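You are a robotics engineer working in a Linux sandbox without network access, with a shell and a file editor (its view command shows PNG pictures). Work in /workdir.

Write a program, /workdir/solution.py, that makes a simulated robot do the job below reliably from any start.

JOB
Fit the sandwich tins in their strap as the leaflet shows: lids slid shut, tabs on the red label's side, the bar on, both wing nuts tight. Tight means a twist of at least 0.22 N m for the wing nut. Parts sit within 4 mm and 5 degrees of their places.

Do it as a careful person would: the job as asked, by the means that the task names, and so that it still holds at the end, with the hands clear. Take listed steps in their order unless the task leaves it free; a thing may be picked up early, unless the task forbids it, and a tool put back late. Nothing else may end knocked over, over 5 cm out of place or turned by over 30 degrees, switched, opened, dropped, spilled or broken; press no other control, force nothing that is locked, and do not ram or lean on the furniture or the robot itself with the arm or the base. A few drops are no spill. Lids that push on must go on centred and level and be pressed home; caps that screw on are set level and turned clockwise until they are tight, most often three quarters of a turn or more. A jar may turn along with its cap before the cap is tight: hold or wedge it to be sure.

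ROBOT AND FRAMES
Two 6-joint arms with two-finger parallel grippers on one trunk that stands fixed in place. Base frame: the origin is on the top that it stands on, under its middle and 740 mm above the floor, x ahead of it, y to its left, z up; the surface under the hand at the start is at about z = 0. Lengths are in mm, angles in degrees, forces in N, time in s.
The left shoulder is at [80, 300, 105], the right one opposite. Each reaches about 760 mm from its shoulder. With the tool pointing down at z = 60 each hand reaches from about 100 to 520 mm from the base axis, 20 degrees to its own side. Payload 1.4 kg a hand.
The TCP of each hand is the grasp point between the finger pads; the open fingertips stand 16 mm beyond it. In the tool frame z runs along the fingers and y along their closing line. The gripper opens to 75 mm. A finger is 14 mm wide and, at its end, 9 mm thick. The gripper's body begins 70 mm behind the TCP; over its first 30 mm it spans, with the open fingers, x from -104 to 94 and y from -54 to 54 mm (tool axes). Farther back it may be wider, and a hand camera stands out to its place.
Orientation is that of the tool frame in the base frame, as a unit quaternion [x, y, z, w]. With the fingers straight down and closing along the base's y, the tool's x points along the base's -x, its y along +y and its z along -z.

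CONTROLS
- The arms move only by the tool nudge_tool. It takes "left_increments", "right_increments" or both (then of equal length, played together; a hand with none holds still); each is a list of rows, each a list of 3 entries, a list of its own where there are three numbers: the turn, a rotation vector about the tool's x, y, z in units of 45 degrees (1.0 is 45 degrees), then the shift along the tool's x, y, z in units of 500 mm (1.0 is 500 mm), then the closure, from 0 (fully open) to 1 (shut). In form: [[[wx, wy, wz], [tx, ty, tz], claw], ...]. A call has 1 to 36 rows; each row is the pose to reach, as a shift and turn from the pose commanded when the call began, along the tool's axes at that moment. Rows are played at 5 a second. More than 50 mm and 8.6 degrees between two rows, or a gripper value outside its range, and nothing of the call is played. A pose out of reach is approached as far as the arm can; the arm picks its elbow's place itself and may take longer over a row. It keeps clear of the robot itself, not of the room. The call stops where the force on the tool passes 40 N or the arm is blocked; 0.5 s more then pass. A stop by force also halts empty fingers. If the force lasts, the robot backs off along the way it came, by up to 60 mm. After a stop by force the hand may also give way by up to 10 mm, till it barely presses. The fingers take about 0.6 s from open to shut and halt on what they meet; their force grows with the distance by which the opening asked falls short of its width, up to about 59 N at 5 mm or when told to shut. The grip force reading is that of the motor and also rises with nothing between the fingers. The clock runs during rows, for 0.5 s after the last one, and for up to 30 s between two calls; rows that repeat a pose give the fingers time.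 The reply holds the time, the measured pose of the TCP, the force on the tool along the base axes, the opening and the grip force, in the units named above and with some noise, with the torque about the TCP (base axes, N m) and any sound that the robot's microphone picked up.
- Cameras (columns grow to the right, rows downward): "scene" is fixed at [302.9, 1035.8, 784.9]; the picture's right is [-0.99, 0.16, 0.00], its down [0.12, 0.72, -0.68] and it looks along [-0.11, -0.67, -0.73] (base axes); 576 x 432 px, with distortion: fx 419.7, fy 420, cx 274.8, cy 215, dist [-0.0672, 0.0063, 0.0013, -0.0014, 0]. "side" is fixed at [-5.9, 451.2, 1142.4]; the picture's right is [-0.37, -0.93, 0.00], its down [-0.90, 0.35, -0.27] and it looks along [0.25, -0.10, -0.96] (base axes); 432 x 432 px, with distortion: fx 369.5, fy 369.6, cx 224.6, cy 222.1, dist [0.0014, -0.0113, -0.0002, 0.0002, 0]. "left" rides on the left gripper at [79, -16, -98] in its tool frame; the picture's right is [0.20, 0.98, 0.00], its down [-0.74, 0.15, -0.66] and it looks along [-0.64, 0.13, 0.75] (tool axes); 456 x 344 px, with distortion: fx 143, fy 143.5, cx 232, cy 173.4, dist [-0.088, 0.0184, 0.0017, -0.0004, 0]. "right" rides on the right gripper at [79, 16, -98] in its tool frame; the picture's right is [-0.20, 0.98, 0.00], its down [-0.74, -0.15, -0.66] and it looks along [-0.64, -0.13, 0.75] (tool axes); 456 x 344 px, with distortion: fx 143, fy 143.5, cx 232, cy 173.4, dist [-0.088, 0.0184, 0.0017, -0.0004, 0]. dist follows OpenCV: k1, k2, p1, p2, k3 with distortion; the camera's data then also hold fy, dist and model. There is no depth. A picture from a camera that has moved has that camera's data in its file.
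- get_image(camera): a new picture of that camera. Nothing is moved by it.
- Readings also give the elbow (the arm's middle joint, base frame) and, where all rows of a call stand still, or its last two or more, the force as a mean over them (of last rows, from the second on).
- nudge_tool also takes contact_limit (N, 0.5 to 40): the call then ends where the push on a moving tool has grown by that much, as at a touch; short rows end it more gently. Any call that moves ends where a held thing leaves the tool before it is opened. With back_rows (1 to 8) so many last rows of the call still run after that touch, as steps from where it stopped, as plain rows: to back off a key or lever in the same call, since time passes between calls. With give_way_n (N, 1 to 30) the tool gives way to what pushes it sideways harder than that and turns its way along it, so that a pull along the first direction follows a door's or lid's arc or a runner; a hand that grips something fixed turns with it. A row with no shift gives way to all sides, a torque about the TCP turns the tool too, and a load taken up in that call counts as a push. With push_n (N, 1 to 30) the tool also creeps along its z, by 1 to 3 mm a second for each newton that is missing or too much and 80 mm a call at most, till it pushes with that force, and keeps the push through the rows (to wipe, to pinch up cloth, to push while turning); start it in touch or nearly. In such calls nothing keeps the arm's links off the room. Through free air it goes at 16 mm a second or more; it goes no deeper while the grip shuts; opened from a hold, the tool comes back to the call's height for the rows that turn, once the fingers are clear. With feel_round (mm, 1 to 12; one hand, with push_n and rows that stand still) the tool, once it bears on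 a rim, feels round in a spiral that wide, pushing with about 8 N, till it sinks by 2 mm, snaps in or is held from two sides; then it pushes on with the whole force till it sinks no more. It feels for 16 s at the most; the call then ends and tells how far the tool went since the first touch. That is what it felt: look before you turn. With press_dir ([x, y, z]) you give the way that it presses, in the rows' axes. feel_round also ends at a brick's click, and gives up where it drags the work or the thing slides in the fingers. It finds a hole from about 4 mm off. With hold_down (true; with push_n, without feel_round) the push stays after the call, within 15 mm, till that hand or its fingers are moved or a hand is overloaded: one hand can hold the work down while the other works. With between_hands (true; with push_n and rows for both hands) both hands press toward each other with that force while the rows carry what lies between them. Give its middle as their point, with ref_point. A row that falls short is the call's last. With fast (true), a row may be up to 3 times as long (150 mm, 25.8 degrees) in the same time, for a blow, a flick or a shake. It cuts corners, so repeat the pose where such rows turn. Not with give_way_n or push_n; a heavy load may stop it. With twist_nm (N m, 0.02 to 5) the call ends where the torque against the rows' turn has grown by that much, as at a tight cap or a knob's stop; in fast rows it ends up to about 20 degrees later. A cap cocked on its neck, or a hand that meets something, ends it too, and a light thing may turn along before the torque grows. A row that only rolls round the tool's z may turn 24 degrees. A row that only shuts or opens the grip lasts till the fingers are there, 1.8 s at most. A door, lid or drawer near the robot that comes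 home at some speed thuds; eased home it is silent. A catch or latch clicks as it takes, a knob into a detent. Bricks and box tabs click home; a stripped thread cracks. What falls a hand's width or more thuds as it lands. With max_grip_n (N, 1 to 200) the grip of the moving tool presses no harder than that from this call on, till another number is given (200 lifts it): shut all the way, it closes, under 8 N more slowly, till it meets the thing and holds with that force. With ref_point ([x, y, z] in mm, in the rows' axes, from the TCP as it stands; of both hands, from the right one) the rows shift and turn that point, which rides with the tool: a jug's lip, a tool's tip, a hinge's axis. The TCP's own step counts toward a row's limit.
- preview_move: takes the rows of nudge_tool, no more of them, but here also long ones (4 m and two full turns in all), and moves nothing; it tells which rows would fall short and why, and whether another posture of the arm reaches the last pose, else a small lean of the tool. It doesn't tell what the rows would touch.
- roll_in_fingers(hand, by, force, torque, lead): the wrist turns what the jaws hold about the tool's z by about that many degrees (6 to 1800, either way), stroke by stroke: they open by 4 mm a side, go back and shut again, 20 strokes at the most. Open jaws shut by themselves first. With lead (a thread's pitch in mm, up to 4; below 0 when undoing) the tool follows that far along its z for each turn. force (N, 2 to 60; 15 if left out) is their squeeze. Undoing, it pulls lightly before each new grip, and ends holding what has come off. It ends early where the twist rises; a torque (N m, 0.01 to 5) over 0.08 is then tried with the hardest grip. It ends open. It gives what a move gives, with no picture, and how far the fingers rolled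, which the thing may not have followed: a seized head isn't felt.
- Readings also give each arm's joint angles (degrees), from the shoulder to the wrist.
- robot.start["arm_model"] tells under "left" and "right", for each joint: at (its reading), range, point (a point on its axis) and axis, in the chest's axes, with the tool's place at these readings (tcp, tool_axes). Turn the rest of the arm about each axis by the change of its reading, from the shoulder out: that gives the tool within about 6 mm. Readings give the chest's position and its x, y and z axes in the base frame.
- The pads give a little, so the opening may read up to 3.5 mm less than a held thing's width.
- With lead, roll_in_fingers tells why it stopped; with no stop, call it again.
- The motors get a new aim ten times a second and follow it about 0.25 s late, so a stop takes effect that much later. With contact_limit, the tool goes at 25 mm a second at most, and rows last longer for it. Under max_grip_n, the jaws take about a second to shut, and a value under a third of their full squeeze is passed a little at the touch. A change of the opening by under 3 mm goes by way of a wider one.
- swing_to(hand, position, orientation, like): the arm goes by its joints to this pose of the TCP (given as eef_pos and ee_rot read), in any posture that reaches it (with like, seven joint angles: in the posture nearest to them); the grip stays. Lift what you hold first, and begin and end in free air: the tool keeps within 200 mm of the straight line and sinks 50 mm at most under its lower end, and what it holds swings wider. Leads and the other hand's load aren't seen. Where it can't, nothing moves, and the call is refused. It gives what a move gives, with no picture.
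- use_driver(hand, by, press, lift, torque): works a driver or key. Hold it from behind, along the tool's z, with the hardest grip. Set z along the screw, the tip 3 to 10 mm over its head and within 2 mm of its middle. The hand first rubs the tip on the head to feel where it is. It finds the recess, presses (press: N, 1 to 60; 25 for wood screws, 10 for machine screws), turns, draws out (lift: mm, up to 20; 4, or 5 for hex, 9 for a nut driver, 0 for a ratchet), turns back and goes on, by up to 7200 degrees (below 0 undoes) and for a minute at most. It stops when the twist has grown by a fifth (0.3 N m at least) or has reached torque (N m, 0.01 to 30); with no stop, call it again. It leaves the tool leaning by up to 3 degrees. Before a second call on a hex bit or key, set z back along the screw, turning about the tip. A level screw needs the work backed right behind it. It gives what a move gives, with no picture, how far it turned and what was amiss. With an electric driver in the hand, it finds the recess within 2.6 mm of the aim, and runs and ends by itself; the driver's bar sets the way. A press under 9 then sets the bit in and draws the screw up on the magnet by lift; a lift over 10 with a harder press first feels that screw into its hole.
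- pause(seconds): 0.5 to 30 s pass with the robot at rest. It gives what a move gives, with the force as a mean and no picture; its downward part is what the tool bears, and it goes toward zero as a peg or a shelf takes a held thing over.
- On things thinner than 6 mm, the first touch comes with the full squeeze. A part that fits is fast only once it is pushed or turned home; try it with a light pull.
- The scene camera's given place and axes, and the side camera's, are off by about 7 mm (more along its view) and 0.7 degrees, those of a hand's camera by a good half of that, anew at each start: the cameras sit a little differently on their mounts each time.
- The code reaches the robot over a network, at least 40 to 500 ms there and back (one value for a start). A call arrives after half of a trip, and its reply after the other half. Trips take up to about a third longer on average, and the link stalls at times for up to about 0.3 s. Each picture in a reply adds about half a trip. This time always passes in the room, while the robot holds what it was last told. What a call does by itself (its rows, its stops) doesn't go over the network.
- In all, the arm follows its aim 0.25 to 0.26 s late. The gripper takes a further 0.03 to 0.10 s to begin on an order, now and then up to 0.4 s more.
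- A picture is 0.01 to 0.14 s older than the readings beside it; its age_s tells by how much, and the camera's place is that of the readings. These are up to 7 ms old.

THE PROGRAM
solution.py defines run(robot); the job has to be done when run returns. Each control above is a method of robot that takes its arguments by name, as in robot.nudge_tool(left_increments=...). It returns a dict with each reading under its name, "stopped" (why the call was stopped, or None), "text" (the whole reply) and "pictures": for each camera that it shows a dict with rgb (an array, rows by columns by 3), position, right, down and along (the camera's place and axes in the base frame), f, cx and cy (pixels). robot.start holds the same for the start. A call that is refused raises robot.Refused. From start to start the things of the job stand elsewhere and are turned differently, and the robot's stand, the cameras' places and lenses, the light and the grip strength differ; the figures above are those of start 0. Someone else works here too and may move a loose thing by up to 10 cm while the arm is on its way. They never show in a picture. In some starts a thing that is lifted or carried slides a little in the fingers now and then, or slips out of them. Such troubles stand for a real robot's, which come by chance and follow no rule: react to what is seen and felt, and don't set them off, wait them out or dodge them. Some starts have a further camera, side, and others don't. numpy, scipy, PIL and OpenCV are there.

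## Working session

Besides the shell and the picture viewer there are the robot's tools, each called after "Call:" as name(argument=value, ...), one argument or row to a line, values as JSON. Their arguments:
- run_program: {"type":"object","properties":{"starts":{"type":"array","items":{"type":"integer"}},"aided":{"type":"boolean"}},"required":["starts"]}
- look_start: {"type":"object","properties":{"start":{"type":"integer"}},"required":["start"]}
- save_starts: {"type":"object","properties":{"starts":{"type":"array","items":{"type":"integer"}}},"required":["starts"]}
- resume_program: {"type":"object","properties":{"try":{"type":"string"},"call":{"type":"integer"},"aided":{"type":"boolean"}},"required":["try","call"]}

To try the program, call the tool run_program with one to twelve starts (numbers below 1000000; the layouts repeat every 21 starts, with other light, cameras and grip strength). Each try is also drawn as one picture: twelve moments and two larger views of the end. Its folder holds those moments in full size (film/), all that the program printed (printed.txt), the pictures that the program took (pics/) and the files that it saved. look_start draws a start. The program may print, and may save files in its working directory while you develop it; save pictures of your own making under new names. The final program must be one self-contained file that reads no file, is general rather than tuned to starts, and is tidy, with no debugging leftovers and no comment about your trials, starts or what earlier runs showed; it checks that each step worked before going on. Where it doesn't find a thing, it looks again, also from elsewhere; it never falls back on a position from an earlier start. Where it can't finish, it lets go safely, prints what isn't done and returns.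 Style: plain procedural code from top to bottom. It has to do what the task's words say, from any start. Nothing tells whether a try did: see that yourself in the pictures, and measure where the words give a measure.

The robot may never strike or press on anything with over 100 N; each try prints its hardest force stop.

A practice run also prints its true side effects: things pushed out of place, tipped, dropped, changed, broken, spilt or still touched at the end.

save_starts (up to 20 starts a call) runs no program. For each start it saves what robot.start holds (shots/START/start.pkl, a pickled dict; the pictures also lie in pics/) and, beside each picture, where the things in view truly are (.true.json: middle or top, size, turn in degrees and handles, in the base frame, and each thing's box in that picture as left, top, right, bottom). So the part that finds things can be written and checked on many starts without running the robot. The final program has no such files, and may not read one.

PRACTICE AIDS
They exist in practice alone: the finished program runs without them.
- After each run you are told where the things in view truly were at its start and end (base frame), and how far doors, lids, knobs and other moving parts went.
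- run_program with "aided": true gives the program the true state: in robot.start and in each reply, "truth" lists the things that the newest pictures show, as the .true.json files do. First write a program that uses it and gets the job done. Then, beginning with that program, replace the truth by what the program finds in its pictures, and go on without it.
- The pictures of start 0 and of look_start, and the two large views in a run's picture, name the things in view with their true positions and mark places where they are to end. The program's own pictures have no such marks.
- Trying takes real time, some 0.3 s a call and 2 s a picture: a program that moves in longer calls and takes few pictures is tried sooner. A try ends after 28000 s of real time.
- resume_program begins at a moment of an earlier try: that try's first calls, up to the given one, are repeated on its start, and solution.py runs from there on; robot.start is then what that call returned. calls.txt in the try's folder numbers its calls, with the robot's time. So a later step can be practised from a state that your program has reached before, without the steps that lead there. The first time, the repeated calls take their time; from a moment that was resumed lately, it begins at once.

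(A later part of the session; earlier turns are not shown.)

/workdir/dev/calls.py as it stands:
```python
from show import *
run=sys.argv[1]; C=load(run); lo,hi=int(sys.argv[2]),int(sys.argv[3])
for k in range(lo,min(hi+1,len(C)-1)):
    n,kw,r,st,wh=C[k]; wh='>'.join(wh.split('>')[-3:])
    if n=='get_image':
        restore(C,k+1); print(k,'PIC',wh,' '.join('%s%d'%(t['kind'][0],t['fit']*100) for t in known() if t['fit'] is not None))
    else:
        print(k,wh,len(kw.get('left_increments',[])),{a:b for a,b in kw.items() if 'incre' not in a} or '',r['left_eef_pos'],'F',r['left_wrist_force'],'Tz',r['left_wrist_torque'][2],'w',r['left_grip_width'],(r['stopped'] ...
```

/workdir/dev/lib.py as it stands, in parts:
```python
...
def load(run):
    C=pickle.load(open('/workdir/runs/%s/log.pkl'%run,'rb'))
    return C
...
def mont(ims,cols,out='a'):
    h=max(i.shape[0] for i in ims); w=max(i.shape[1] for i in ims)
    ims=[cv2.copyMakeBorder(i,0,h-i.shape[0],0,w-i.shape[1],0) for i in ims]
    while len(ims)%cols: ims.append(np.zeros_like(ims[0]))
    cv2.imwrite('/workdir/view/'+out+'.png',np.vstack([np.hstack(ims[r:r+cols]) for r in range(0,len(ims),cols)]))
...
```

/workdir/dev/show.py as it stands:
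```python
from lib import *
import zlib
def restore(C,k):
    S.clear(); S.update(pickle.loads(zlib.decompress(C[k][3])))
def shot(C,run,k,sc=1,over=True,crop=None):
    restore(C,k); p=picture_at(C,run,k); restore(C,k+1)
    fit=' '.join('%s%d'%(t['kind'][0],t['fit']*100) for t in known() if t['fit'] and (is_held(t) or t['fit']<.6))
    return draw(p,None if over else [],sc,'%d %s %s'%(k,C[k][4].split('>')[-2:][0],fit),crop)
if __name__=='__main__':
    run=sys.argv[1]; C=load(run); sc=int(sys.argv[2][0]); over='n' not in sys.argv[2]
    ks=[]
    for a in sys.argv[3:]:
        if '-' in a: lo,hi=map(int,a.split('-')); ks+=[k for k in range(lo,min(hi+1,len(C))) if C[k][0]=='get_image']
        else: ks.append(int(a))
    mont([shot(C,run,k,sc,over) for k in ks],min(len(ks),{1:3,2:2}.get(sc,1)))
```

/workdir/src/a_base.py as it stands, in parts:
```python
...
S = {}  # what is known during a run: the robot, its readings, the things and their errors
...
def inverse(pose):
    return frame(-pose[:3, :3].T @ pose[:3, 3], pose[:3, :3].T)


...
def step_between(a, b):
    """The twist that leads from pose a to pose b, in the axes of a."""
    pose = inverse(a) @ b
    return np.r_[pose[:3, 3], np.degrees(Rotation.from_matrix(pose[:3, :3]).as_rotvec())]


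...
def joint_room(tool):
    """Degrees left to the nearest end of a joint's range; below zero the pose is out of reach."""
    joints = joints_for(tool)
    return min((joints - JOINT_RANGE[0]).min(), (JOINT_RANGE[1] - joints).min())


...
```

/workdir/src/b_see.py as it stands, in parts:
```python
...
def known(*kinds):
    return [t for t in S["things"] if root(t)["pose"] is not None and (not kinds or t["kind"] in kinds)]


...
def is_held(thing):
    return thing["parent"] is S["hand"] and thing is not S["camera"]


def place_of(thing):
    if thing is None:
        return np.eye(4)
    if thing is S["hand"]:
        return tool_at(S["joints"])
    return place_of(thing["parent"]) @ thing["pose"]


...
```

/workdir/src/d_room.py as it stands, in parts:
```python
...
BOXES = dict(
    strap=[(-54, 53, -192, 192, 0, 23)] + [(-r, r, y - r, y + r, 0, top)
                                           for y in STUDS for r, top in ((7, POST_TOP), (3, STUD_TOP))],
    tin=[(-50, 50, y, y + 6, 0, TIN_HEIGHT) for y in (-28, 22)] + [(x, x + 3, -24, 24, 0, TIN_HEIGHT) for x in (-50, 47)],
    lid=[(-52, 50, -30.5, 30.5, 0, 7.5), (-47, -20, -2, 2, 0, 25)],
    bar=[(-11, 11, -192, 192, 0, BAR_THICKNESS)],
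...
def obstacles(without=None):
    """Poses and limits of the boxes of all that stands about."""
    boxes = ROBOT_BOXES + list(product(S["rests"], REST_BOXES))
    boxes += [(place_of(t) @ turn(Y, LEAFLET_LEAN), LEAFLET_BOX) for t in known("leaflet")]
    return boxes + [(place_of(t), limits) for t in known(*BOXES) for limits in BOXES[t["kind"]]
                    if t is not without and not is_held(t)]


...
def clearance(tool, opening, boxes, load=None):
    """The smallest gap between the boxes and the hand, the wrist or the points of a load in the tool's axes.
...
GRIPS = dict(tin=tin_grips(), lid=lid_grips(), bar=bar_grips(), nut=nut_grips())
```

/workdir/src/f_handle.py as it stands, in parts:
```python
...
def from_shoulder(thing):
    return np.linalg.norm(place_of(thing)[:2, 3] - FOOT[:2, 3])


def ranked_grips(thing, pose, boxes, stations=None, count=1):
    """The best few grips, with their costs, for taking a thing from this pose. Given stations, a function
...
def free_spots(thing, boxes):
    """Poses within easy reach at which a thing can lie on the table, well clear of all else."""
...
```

View /workdir/view/a.png

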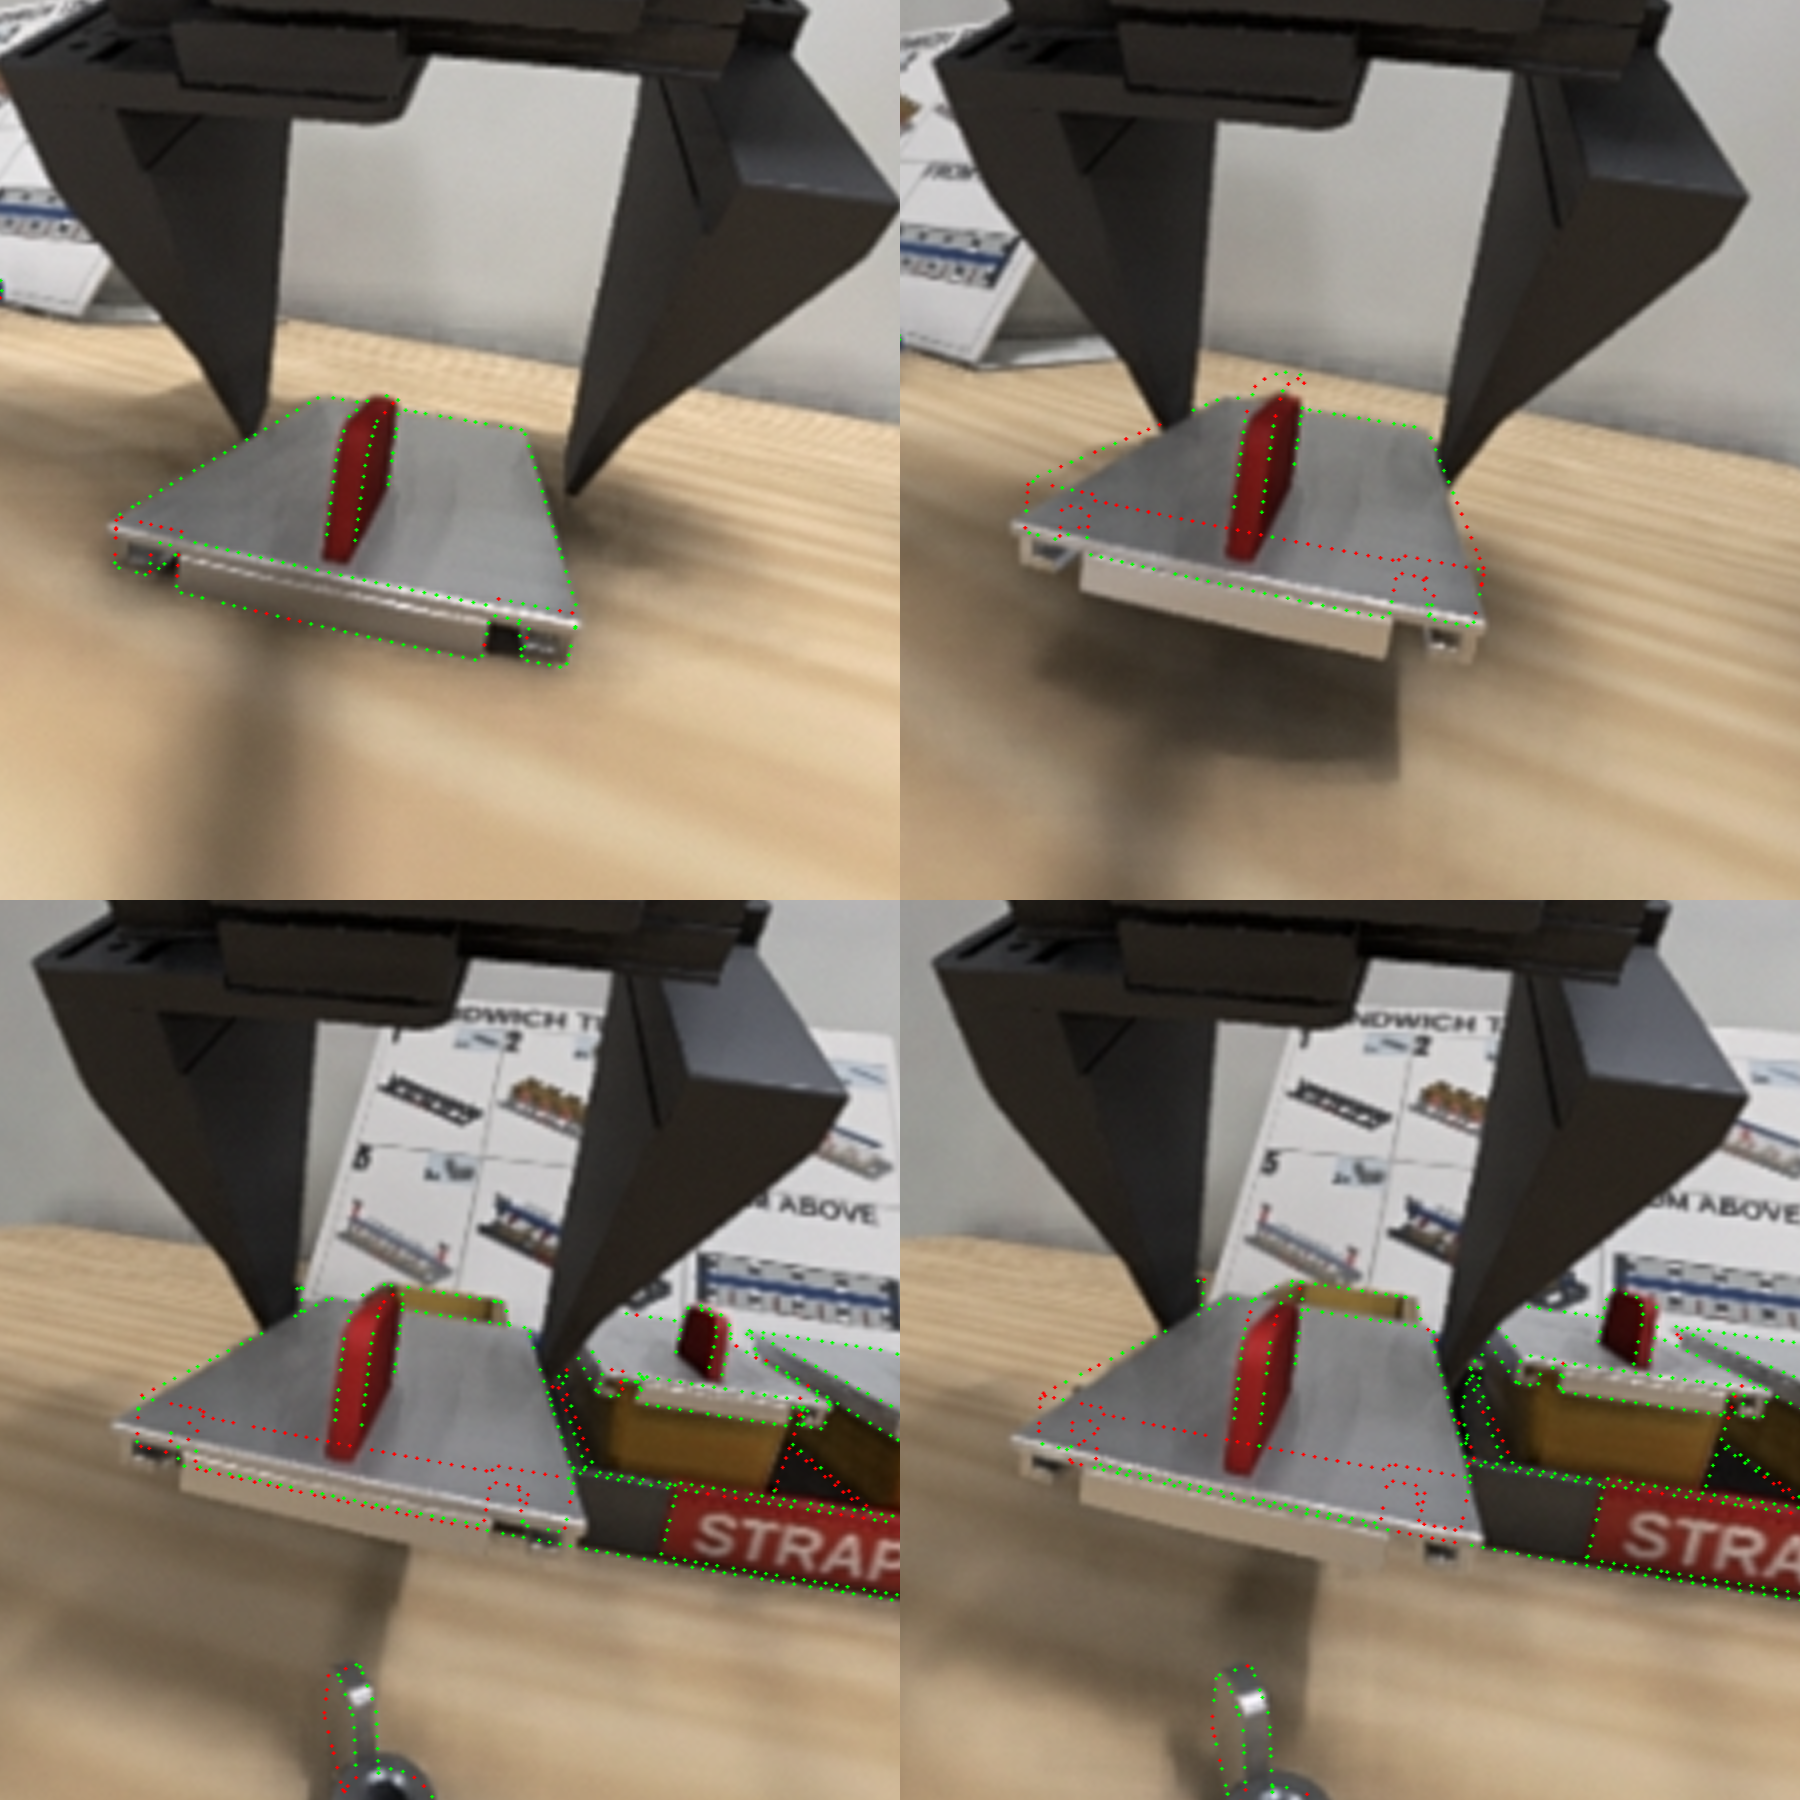

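```bash
cd /workdir/dev; export OMP_NUM_THREADS=1; python calls.py 014_start0 320 341 | cut -c1-150; python - <<'E'
from show import *
run='014_start0'; C=load(run)
mont([shot(C,run,k,2,True) for k in (323,334,336,340,355,310)],2)
E
```

```text
320 PIC fetch>pick>look s46 t75 l76 l81 l83 b82
321 pick>close_on>set_opening 4 {'max_grip_n': 55} [432.9, 274.6, 24.8] F [0.9, -0.3, 1.2] Tz -0.03 w 21.2 
322 fetch>pick>move 3  [431.5, 275.3, 47.8] F [-1.5, 0.3, -2.5] Tz -0.01 w 21.2 
323 PIC fetch>pick>look s44 t76 l80 l83 l66 l82 b84 n71
324 lay_bar>bring>travel 10  [315.5, 254.9, 110.0] F [1.1, 0.5, -1.2] Tz -0.01 w 21.2 
325 PIC lay_bar>bring>look s39 l82 l75 l70 l74 b84 n72
326 lay_bar>bring>move 1  [316.7, 253.5, 99.6] F [0.4, 0.5, -1.2] Tz 0.03 w 21.2 
327 PIC lay_bar>home_in>look s43 l81 l72 l75 b84 n70
328 lay_bar>home_in>ease 2 {'contact_limit': 6.0} [316.1, 252.9, 93.7] F [1.1, -0.5, -2.0] Tz -0.03 w 21.2 
329 PIC lay_bar>home_in>look s41 l81 l69 l76 b84 n72
330 lay_bar>home_in>ease 1 {'contact_limit': 6.0} [316.5, 253.4, 93.1] F [0.5, -0.6, -1.1] Tz 0.01 w 21.2 
331 PIC lay_bar>home_in>look s43 l82 l74 l72 b85 n74
332 lay_bar>home_in>ease 1 {'contact_limit': 6.0} [316.3, 254.2, 93.2] F [2.1, 0.3, -1.8] Tz -0.01 w 21.2 
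333 PIC lay_bar>home_in>look s44 l81 l73 l73 b84 n67
334 lay_bar>home_in>ease 1 {'contact_limit': 6.0} [316.1, 254.3, 93.0] F [0.7, -0.3, -1.5] Tz 0.03 w 21.2 
335 complete>lay_bar>ease 4 {'contact_limit': 4} [317.0, 252.5, 80.5] F [-0.4, -0.1, -0.8] Tz 0.07 w 21.2 stopped in row 4 (left hand): the force on t
336 PIC complete>lay_bar>look s45 l81 l70 l76 b85 n71
337 complete>lay_bar>ease 5 {'contact_limit': 8} [317.1, 252.3, 76.5] F [0.4, 1.2, -0.9] Tz -0.03 w 21.2 stopped in row 3 (left hand): the force on th
338 leave>let_go>set_opening 4  [316.7, 251.8, 76.5] F [0.8, 0.6, 0.2] Tz -0.03 w 31.0 
339 lay_bar>leave>move 3  [316.0, 251.6, 107.0] F [0.1, 0.4, -1.4] Tz 0.03 w 31.0 
340 PIC lay_bar>leave>look s43 l82 l70 l78 l70 b81 n77
341 fetch>pick>set_opening 4  [316.1, 252.0, 106.8] F [0.3, -0.2, -0.9] Tz 0.01 w 48.3 Traceback (most recent call last):
  File "<stdin>", line 3, in <module>
  File "/workdir/dev/show.py", line 6, in shot
    restore(C,k); p=picture_at(C,run,k); restore(C,k+1)
                    ~~~~~~~~~~^^^^^^^^^
  File "/workdir/dev/lib.py", line 18, in picture_at
    return take_picture()
  File "/workdir/src/b_see.py", line 106, in take_picture
    picture = dict(S["robot"].get_image(camera="left")["pictures"]["left"])
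                   ~~~~~~~~~~~~~~~~~~~~^^^^^^^^^^^^^^^
  File "/workdir/dev/lib.py", line 14, in get_image
    r=s.C[s.i][2]; return dict(r,pictures={camera:dict(r['pictures'][camera],rgb=rgb(s.C,s.run,s.i,camera))})
                                                       ~~~~~~~~~~~~~^^^^^^^^
KeyError: 'left'
```

View /workdir/view/a.png

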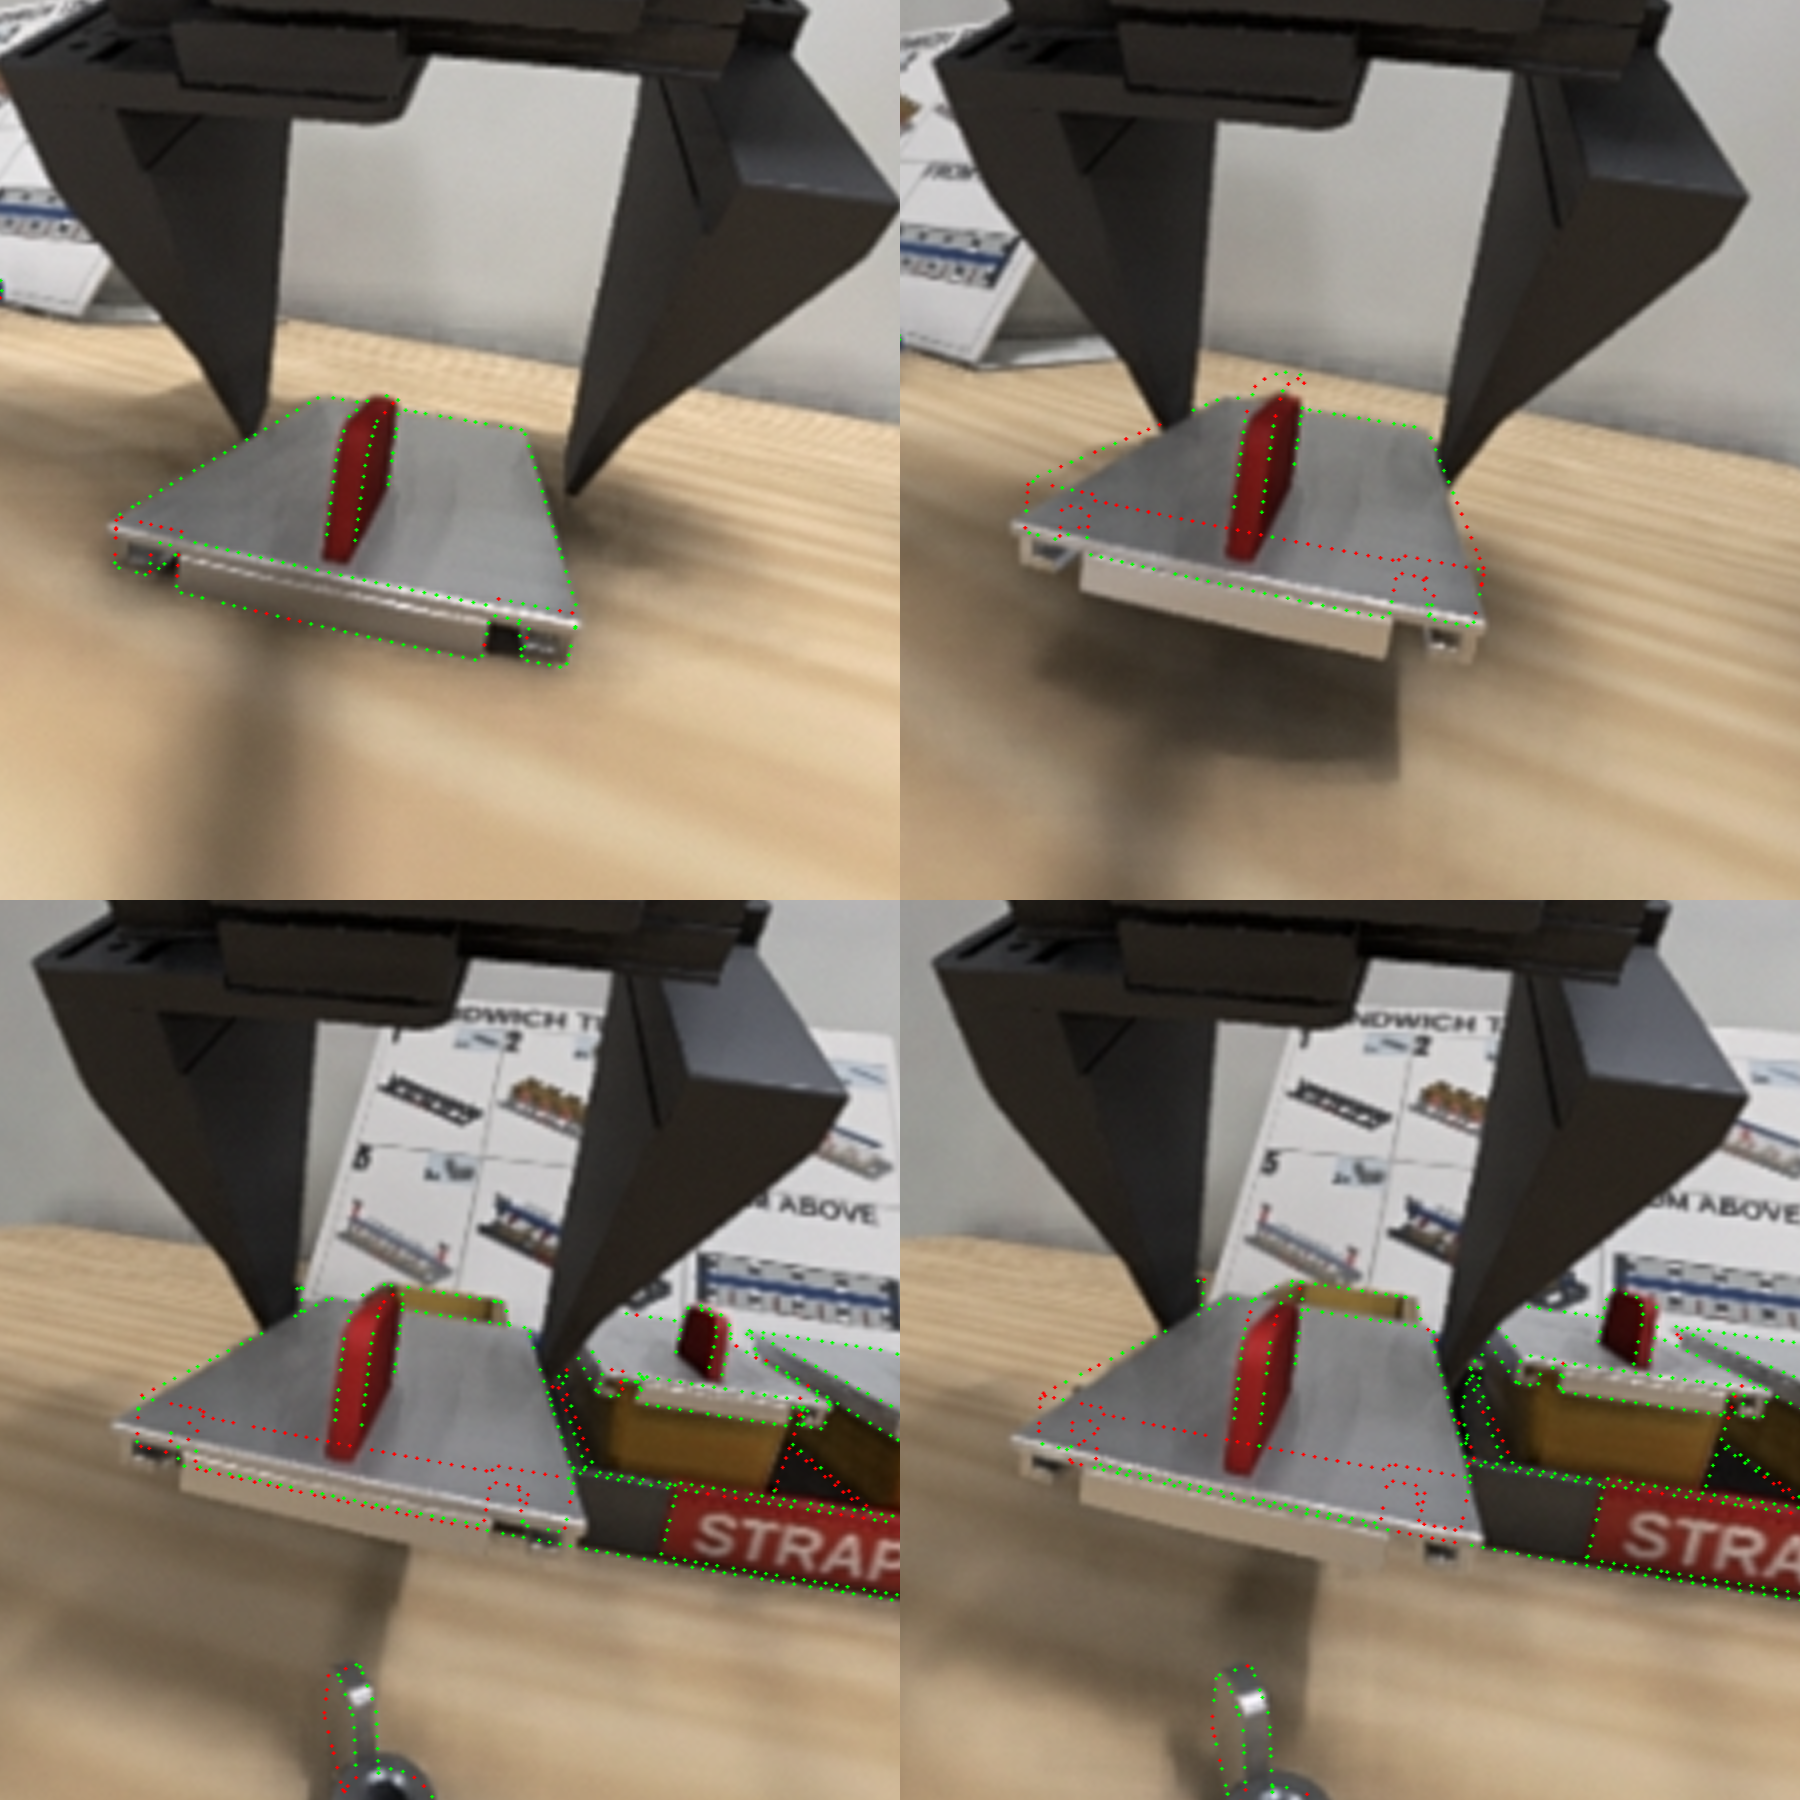

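```bash
cd /workdir/dev; export OMP_NUM_THREADS=1; sed -i 's/^def shot(C,run,k,sc=1,over=True,crop=None):/&\n    while C[k][0]!="get_image": k-=1/' show.py; python - <<'E'
from show import *
run='014_start0'; C=load(run)
mont([shot(C,run,k,2,True) for k in (323,334,336,355)],2)
E
```

```text
(no output)
```

View /workdir/view/a.png

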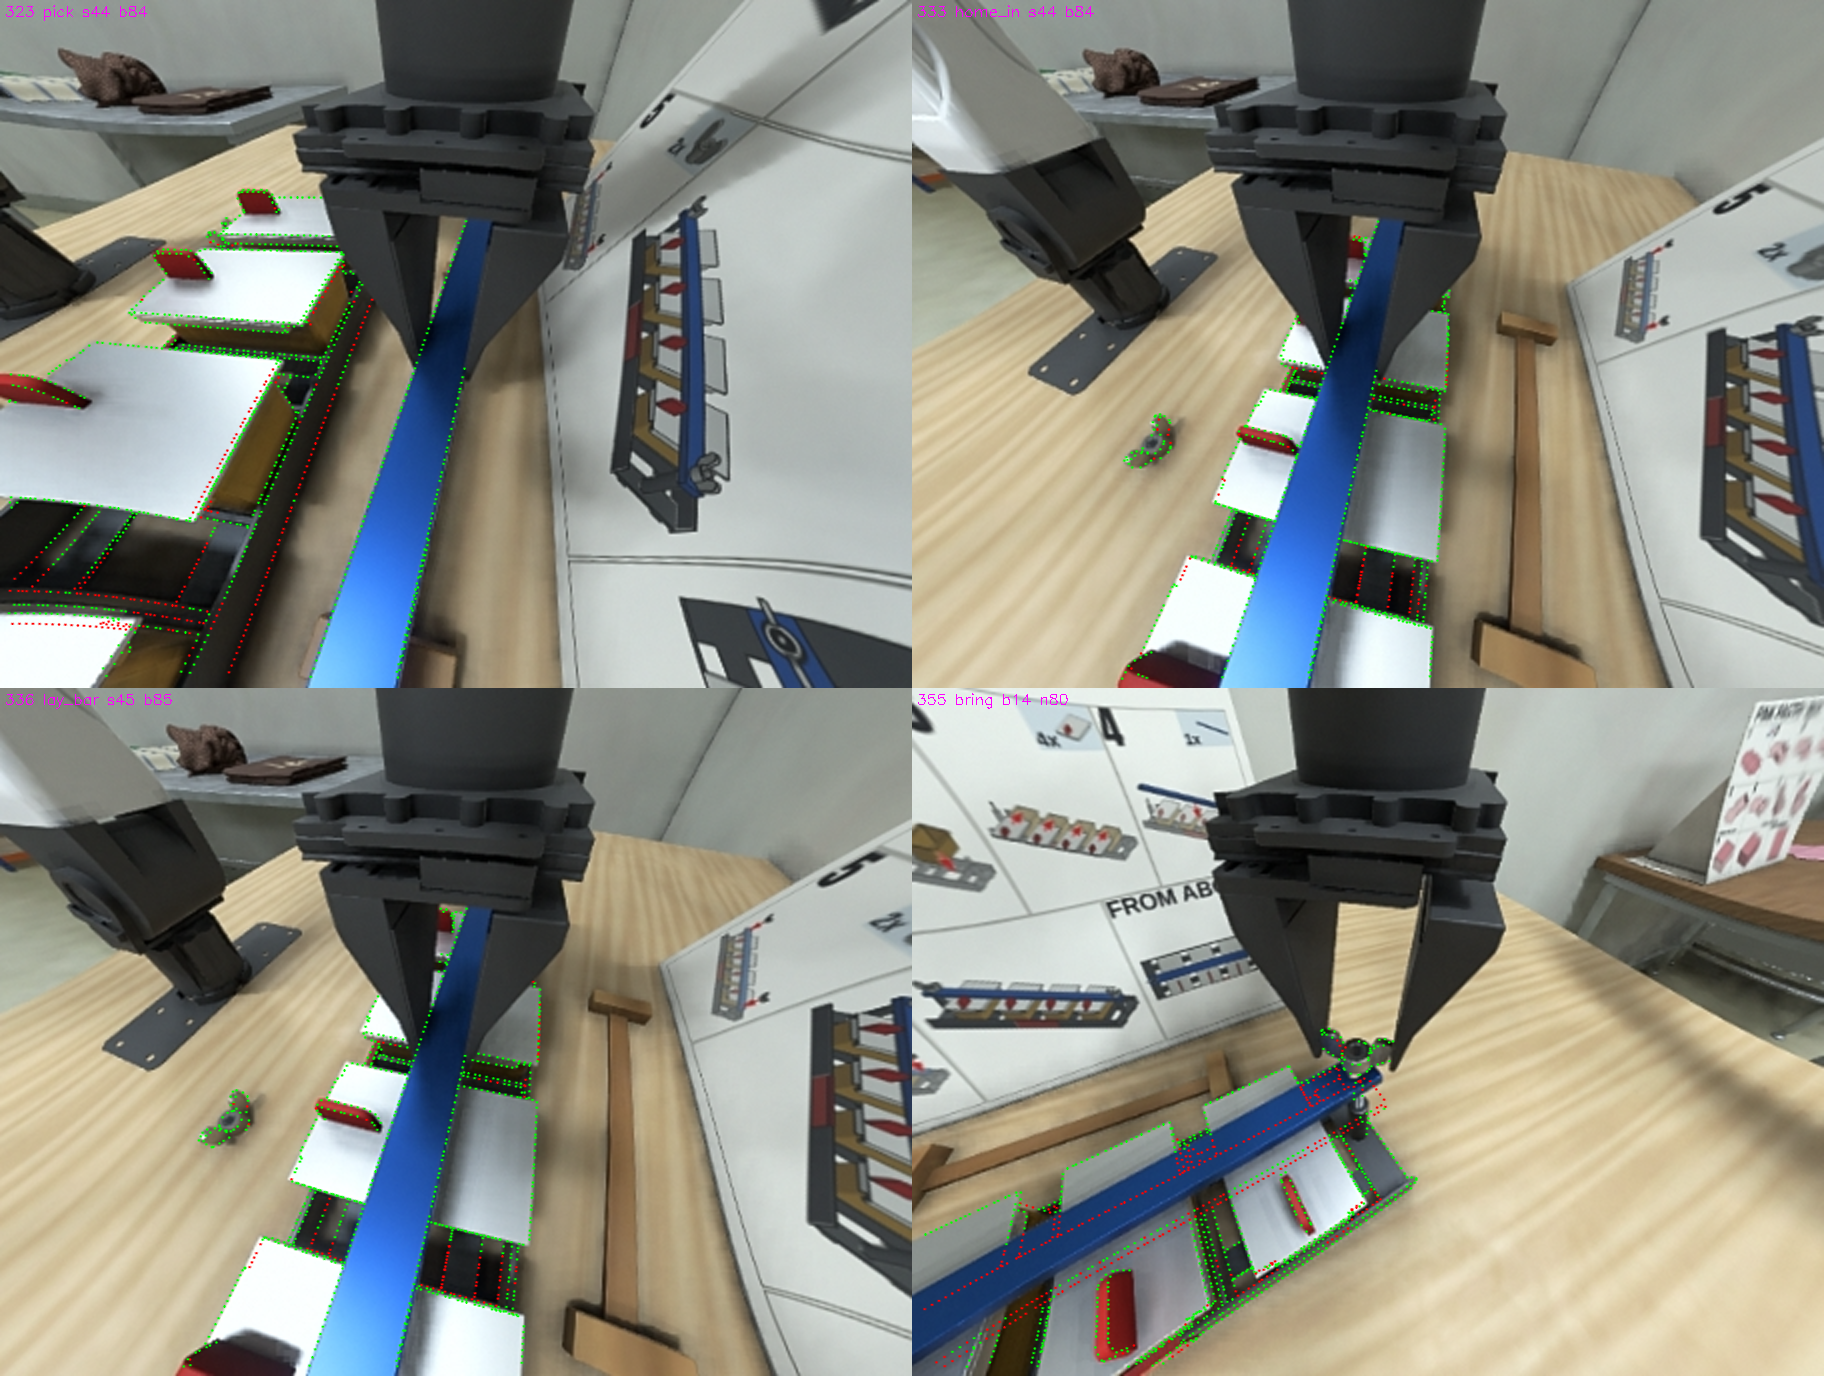

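```bash
cd /workdir; grep -H 'LOST\|REFIND\|replan\|SLIP\|ROUTE\|UNFIT\|heard\|left the\|out of reach' runs/014_start*/log.txt | grep -v 'start0.*out of reach' | cut -c10-190; grep -H 'held' runs/014_start*/log.txt | cut -c15-100 | awk '{printf "%s | ", $0} NR%2==0{print ""}'
```

```text
start0/log.txt:#29 REFIND tin [-89.8  -1.    0.    0.    0.    0.1]
start0/log.txt:#29 replan tin 89.72 0.07
start1/log.txt:#164 REFIND strap None
start1/log.txt:#166 REFIND strap None
start1/log.txt:#168 REFIND strap None
start13/log.txt:#267 ROUTE -4.18 [np.float64(11.05578581769055), np.float64(13.679366656359703)]
start13/log.txt:#326 ROUTE -7.22 [np.float64(22.23717149493632), np.float64(-11.253463390292449)]
start13/log.txt:#338 ROUTE -9.32 [np.float64(-12.87553904808065), np.float64(13.682022467574214)]
start13/log.txt:#410 SLIP? nut 0.54
start13/log.txt:#411   ! bring>travel left hand out of reach, approached as far as the arm can: row 9 (row 9: joint 4 at its end (1 is at the shoulder); short by 20.0 mm and 6.0 deg
start13/log.txt:#412 SLIP? nut 0.42
start13/log.txt:#426   ! leave_on_stud>set_opening heard: thud
start13/log.txt:#758 REFIND nut [ 62.5 190.7  -0.    0.   -0.  -55.3]
start15/log.txt:#340 ROUTE -1.89 [np.float64(7.961354763786939), np.float64(13.67885900968089)]
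start15/log.txt:#392 ROUTE -5.65 [np.float64(19.241234215788594), np.float64(-13.170583660174906)]
start15/log.txt:#404 ROUTE -5.86 [np.float64(-12.646641302869773), np.float64(-13.675444431501738)]
start15/log.txt:#416 ROUTE -10.63 [np.float64(-11.064575193016761), np.float64(13.682873085785968)]
start5/log.txt:#221 REFIND strap [24.1  1.9  0.  -0.  -0.   6.4]
start8/log.txt:#214 ROUTE -2.71 [np.float64(19.145858421722174), np.float64(16.03609024721382)]
start8/log.txt:#269 SLIP? lid 0.48
0/log.txt:#42 held 55.2 [ 1.1 -0.1 -0.2  0.  -0.3 -0. ] 0.75 | 0/log.txt:#72 held 55.6 [ 0.8 -0.1  0.2  0.  -0.6  0.1] 0.84 | 
0/log.txt:#99 held 55.4 [ 0.9 -0.1  1.   0.  -0.6 -0.1] 0.74 | 0/log.txt:#126 held 55.8 [-0.1 -0.1  1.1  0.2  0.  -0.3] 0.82 | 
0/log.txt:#155 held 60.5 [ 0.3  0.   0.1 -0.   0.7 -0. ] 0.79 | 0/log.txt:#192 held 60.4 [ 0.9  0.  -0.9 -0.1 -0.4  0. ] 0.71 | 
0/log.txt:#229 held 60.9 [ 1.1  0.   0.1 -0.  -0.1 -0.1] 0.73 | 0/log.txt:#266 held 60.4 [ 3.5 -0.4  0.2 -0.2 -2.8 -0.3] 0.59 | 
0/log.txt:#286 held 60.9 [-1.3 -0.  -0.3 -0.   0.1 -0.3] 0.79 | 0/log.txt:#323 held 21.2 [-0.  -0.1 -0.6  0.1  1.8 -0.4] 0.84 | 
0/log.txt:#353 held 33.8 [ 0.2  0.1  0.  -0.1 -0.6 -0.4] 0.65 | 1/log.txt:#39 held 55.8 [ 0.8 -0.2  0.8  0.  -0.7 -0. ] 0.78 | 
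1/log.txt:#83 held 55.2 [ 0.7 -0.2  1.4 -0.1 -1.2  0. ] 0.78 | 1/log.txt:#113 held 55.2 [-1.  -0.2 -2.6 -0.1 -1.5 -0.1] 0.79 | 
1/log.txt:#171 held 55.2 [ 0.1 -0.2 -3.7 -0.1 -1.4 -0.1] 0.78 | 1/log.txt:#227 held 60.7 [ 0.4 -0.1 -0.4 -0.   0.4  0.1] 0.75 | 
11/log.txt:#52 held 55.6 [ 0.7 -0.2 -0.6 -0.1 -0.7  0.2] 0.78 | 11/log.txt:#82 held 55.5 [-1.1 -0.1 -0.3 -0.  -0.9 -0.2] 0.86 | 
11/log.txt:#126 held 55.2 [ 1.5 -0.1  0.6 -0.3 -0.2 -0.1] 0.84 | 11/log.txt:#156 held 6.8 [ 4.3  0.2  1.9 -0.5  0.6  0.5] 0.83 | 
11/log.txt:#176 held 55.6 [-0.8 -0.3  0.5  0.  -0.4 -0. ] 0.79 | 11/log.txt:#206 held 60.6 [ 0.2 -0.2 -0.3  0.1  0.5 -0.2] 0.76 | 
13/log.txt:#39 held 2.0 [-1.3 -0.1 -2.4  1.   1.8 -0.8] 0.82 | 13/log.txt:#59 held 55.3 [ 1.  -0.1  0.5  0.1 -1.3  0.1] 0.82 | 
13/log.txt:#88 held 55.4 [ 0.3 -0.2 -0.   0.1  0.2 -0.1] 0.69 | 13/log.txt:#130 held 55.4 [-2.6 -0.3 -0.6 -0.2  0.4 -0. ] 0.85 | 
13/log.txt:#183 held 2.0 [-1.4  0.1 -0.4  0.6  0.8 -1.5] 0.83 | 13/log.txt:#203 held 55.3 [ 1.5 -0.2  2.2  0.1  0.1 -0.2] 0.79 | 
13/log.txt:#233 held 60.5 [ 0.5 -0.1  0.5  0.   0.4 -0. ] 0.76 | 13/log.txt:#267 held 60.5 [-0.7 -0.2  0.7  0.  -0.2 -0.2] 0.77 | 
13/log.txt:#301 held 60.7 [-0.8  0.1  0.1  0.1  0.2  0.2] 0.78 | 13/log.txt:#338 held 60.6 [ 1.1 -0.  -2.3  0.  -0.8  0.1] 0.74 | 
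13/log.txt:#380 held 21.2 [-0.   0.1 -1.2  0.   0.3 -0. ] 0.84 | 13/log.txt:#410 held 33.8 [-3.5 -0.  -5.1  0.8 27.3  2.6] 0.61 | 
15/log.txt:#39 held 55.7 [-1.2 -0.1 -2.1  0.1 -0.4 -0.2] 0.8 | 15/log.txt:#106 held 2.3 [-0.7 -0.1 -2.   1.   0.4 -1.4] 0.85 | 
15/log.txt:#126 held 55.7 [ 0.8 -0.2  0.5  0.1 -0.2 -0. ] 0.82 | 15/log.txt:#204 held 55.6 [ 0.3 -0.3 -0.  -0.3 -0.5 -0.2] 0.86 | 
15/log.txt:#234 held 6.1 [-3.1  0.2 -3.5 -0.5 -0.1  0.6] 0.85 | 15/log.txt:#254 held 55.4 [ 0.4 -0.2  0.4 -0.   0.3 -0. ] 0.82 | 
15/log.txt:#284 held 60.6 [ 0.2 -0.2 -0.5  0.1  0.6  0.1] 0.8 | 15/log.txt:#320 held 60.6 [-0.7 -0.2 -0.1 -0.3  0.6  0.1] 0.77 | 
15/log.txt:#340 held 60.7 [-0.1 -0.1 -0.   0.   0.2 -0.1] 0.79 | 15/log.txt:#372 held 60.5 [ 0.3  0.   0.  -0.2  0.4 -0. ] 0.81 | 
15/log.txt:#416 held 60.5 [ 0.5 -0.1  1.2 -0.1 -0.1 -0.2] 0.77 | 15/log.txt:#477 held 21.1 [-0.  -0.1  0.1  0.1  0.1 -0.1] 0.87 | 
15/log.txt:#524 held 33.9 [ 0.6  0.1  0.1 -0.1  0.1 -0.2] 0.69 | 15/log.txt:#655 held 33.5 [-0.  -0.1  0.1  0.1 -0.2  1. ] 0.69 | 
3/log.txt:#39 held 55.6 [ 0.6 -0.2  0.9  0.3 -0.2 -0.1] 0.76 | 3/log.txt:#64 held 55.5 [-0.8 -0.2  1.3  0.  -1.   0. ] 0.78 | 
3/log.txt:#91 held 55.0 [-0.5 -0.1  0.9  0.2 -0.6  0. ] 0.81 | 3/log.txt:#116 held 55.7 [ 0.1 -0.2  0.4 -0.  -0.1  0.1] 0.76 | 
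3/log.txt:#141 held 60.5 [ 0.2 -0.1 -0.3  0.2  0.1 -0. ] 0.78 | 3/log.txt:#178 held 60.5 [-0.8 -0.1 -0.8  0.4 -0.1 -0.2] 0.76 | 
3/log.txt:#210 held 60.7 [ 0.7 -0.2 -0.5 -0.   0.4  0. ] 0.78 | 3/log.txt:#254 held 60.6 [ 0.8 -0.2 -1.  -0.1 -1.1  0.2] 0.62 | 
5/log.txt:#39 held 55.4 [ 1.  -0.2  0.9  0.  -0.9  0. ] 0.68 | 5/log.txt:#66 held 55.6 [ 1.  -0.2  1.2  0.  -1.  -0. ] 0.74 | 
5/log.txt:#91 held 55.6 [ 1.1 -0.1  1.6  0.  -1.  -0.1] 0.69 | 5/log.txt:#120 held 55.7 [ 2.3 -0.2  1.6  0.1  0.2 -0.4] 0.8 | 
5/log.txt:#149 held 60.6 [ 0.4  0.1 -0.6  0.1  0.4  0.4] 0.77 | 8/log.txt:#39 held 55.3 [ 1.8 -0.1  0.5  0.2 -0.4  0. ] 0.72 | 
8/log.txt:#68 held 55.6 [ 0.5 -0.2  1.5  0.2 -0.3 -0.1] 0.69 | 8/log.txt:#93 held 55.3 [ 0.7 -0.   0.1  0.2 -0.1  0. ] 0.82 | 
8/log.txt:#130 held 55.7 [ 1.6 -0.1  1.5  0.1 -0.1 -0.2] 0.81 | 8/log.txt:#155 held 60.4 [ 0.  -0.2 -0.3 -0.1  0.5 -0.4] 0.77 | 
8/log.txt:#189 held 60.7 [-2.3 -0.1 -0.1 -0.1  1.1 -0.5] 0.81 | 8/log.txt:#226 held 60.6 [ 1.7 -0.1 -1.  -0.1 -1.5 -0.3] 0.66 | 
8/log.txt:#262 held 60.2 [ 3.3 -0.4  0.1 -0.3 -2.7 -0. ] 0.6 | 
```

```bash
cd /workdir/dev; export OMP_NUM_THREADS=1; python - <<'E'
from show import *
def say(*a): print(*a)
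C=load('014_start11'); restore(C,len(C)-3)
print(S['arm'])
for t in known('lid'):
    if t['done']: continue
    pose=place_of(t); boxes=obstacles(without=t); print(step_between(np.eye(4),pose),from_shoulder(t))
    bw=boxes+[(pose,l) for l in BOXES['lid']]
    R=[(round(min(joint_room(pose@h['pose']),clearance(pose@h['pose'],h['opening'],bw)),1),round(joint_room(pose@h['pose'])),round(clearance(pose@h['pose'],h['opening'],bw),1),h['width'],h['cost'],h['final']) for h in GRIPS['lid']]
    print(sorted(R,reverse=True)[:5])
    print(len(list(free_spots(t,boxes))),[(round(c),h['width']) for c,h in ranked_grips(t,pose,boxes,count=4)])
E
```

```text
[ 0.    0.55  0.08  1.05 -2.97  2.02  0.01  0.06 -0.02 -0.11 -0.01  0.03 -0.61  0.35 -1.03  0.43 -0.6 ]
[ 88.46 -63.72  -0.    -0.    -0.   -51.5 ] 364.83359997045795
[(np.float64(-0.8), -1, np.float64(7.0), 61, 20, True), (np.float64(-2.2), 11, np.float64(-2.2), 61, 25, True), (np.float64(-4.3), 9, np.float64(-4.3), 27.4, 50, False), (np.float64(-5.3), 3, np.float64(-5.3), 61, 35, True), (np.float64(-5.8), -6, np.float64(7.0), 61, 35, True)]
99 []
[ 356.77 -155.99   -0.     -0.      0.    -24.37] 544.0615813044328
[(np.float64(7.0), 61, np.float64(7.0), 61, 70, True), (np.float64(7.0), 57, np.float64(7.0), 61, 55, True), (np.float64(7.0), 52, np.float64(7.0), 61, 40, True), (np.float64(7.0), 47, np.float64(7.0), 61, 55, True), (np.float64(7.0), 45, np.float64(7.0), 61, 60, True)]
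89 [(30, 61), (35, 61), (40, 61), (45, 61)]
[250.72 -45.08   0.     0.     0.   -53.07] 394.2802510281242
[(np.float64(7.0), 66, np.float64(7.0), 61, 45, True), (np.float64(7.0), 62, np.float64(7.0), 61, 30, True), (np.float64(7.0), 58, np.float64(7.0), 61, 45, True), (np.float64(7.0), 55, np.float64(7.0), 61, 50, True), (np.float64(7.0), 54, np.float64(7.0), 61, 60, True)]
99 [(0, 61), (10, 61), (15, 61), (15, 61)]
```

```bash
cd /workdir/dev; export OMP_NUM_THREADS=1; python - <<'E'
from show import *
for s in (0,1,3,5,8,11,13,15):
    C=load('014_start%d'%s); prev=None; out=[]
    for k in range(1,len(C)-1):
        if C[k][0]!='get_image': continue
        w=C[k][4].split('>')[-2]
        if w not in('pick','bring','set_down'): prev=None; continue
        restore(C,k+1); t=[t for t in known() if is_held(t)]
        if not t: prev=None; continue
        H=inverse(t[0]['pose'])
        if prev is not None:
            d=step_between(prev,H); out.append('%s%d(%.1f,%.1f,%.1f)'%(t[0]['kind'][0],k,d[0],d[2],d[4]))
        prev=H
    print(s,*out)
E
```

```text
Traceback (most recent call last):
  File "<stdin>", line 6, in <module>
IndexError: list index out of range
```

```bash
cd /workdir/dev; export OMP_NUM_THREADS=1; cat > t13.py <<'E'
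from show import *
for run in sys.argv[1:]:
    C=load(run); prev=None; out=[]
    for k in range(1,len(C)-1):
        if C[k][0]!='get_image': continue
        w=(['','']+C[k][4].split('>'))[-2]
        if w not in('pick','bring','set_down'): prev=None; continue
        restore(C,k+1); t=[t for t in known() if is_held(t)]
        if not t: prev=None; continue
        H=inverse(t[0]['pose'])
        if prev is not None:
            d=step_between(prev,H)
            if np.abs(d).max()>1.2: out.append('%s%d(%.1f,%.1f,%.1f)'%(t[0]['kind'][0],k,d[0],d[2],d[4]))
        prev=H
    print(run,*out)
E
python t13.py 014_start{0,1,3,5,8,11,13,15}; ls ../runs/014_start0 ../runs; head -c 1500 ../runs/014_start0/calls.txt
```

```text
014_start0
014_start1
014_start3
014_start5 t93(-0.5,-2.1,-0.5)
014_start8 l265(-3.0,0.2,2.6)
014_start11
014_start13 l340(-1.4,0.1,0.7) n412(11.7,0.3,-28.0)
014_start15
../runs:
003_start3
004_start0
005_start0
006_start0
007_start0
008_start15
009_start0
009_start4
010_start0
010_start10
010_start11
010_start12
010_start13
010_start14
010_start15
010_start19
010_start20
010_start3
010_start6
010_start9
011_start0
012_start0
013_start0
013_start8
013_start9
014_start0
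014_start1
014_start11
014_start13
014_start15
014_start3
014_start5
014_start8

../runs/014_start0:
calls.txt
film
film.png
log.pkl
log.txt
pics
printed.txt
solution.py
1 1.7 s nudge_tool
2 4.7 s nudge_tool
3 6.7 s nudge_tool
4 6.9 s get_image
5 9.2 s nudge_tool
6 9.4 s get_image
7 10.9 s nudge_tool
8 11.1 s get_image
9 13.0 s nudge_tool
10 13.2 s get_image
11 15.2 s nudge_tool
12 15.4 s get_image
13 17.3 s nudge_tool
14 17.6 s get_image
15 19.7 s nudge_tool
16 19.9 s get_image
17 23.5 s nudge_tool
18 23.8 s get_image
19 25.7 s nudge_tool
20 26.0 s get_image
21 27.9 s nudge_tool
22 28.1 s get_image
23 30.1 s nudge_tool
24 30.3 s get_image
25 32.4 s nudge_tool
26 32.7 s get_image
27 64.5 s nudge_tool
28 70.7 s nudge_tool
29 70.9 s get_image
30 73.5 s nudge_tool
31 76.0 s nudge_tool
32 76.2 s get_image
33 77.6 s nudge_tool
34 79.0 s nudge_tool
35 79.2 s get_image
36 81.5 s nudge_tool
37 81.8 s get_image
38 83.3 s nudge_tool
39 83.6 s get_image
40 86.1 s nudge_tool
41 87.5 s nudge_tool
42 87.7 s get_image
43 95.6 s nudge_tool
44 95.8 s get_image
45 97.2 s nudge_tool
46 97.5 s get_image
47 99.3 s nudge_tool
48 99.6 s get_image
49 101.2 s nudge_tool
50 101.4 s get_image
51 103.0 s nudge_tool
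52 103.2 s get_image
53 104.9 s nudge_tool
54 106.5 s nudge_tool
55 108.4 s nudge_tool
56 108.6 s get_image
57 110.7 s nudge_tool
58 112.3 s nudge_tool
59 112.5 s get_image
60 114.6 s nudge_tool
61 119.7 s nudge_tool
62 120.0 s get_image
63 121.4 s nudge_tool
64 122.7 s nudge_tool
65 123.0 s get_image
66 125.2 s nudge_tool
67 125.4 s get_image
68 126.9 s nudge_tool
69 127.2 s get_image
70 129.7 s nudge_tool
71 131.1 s nudge_tool
72 131.3 s get_image
73 136.3 
```

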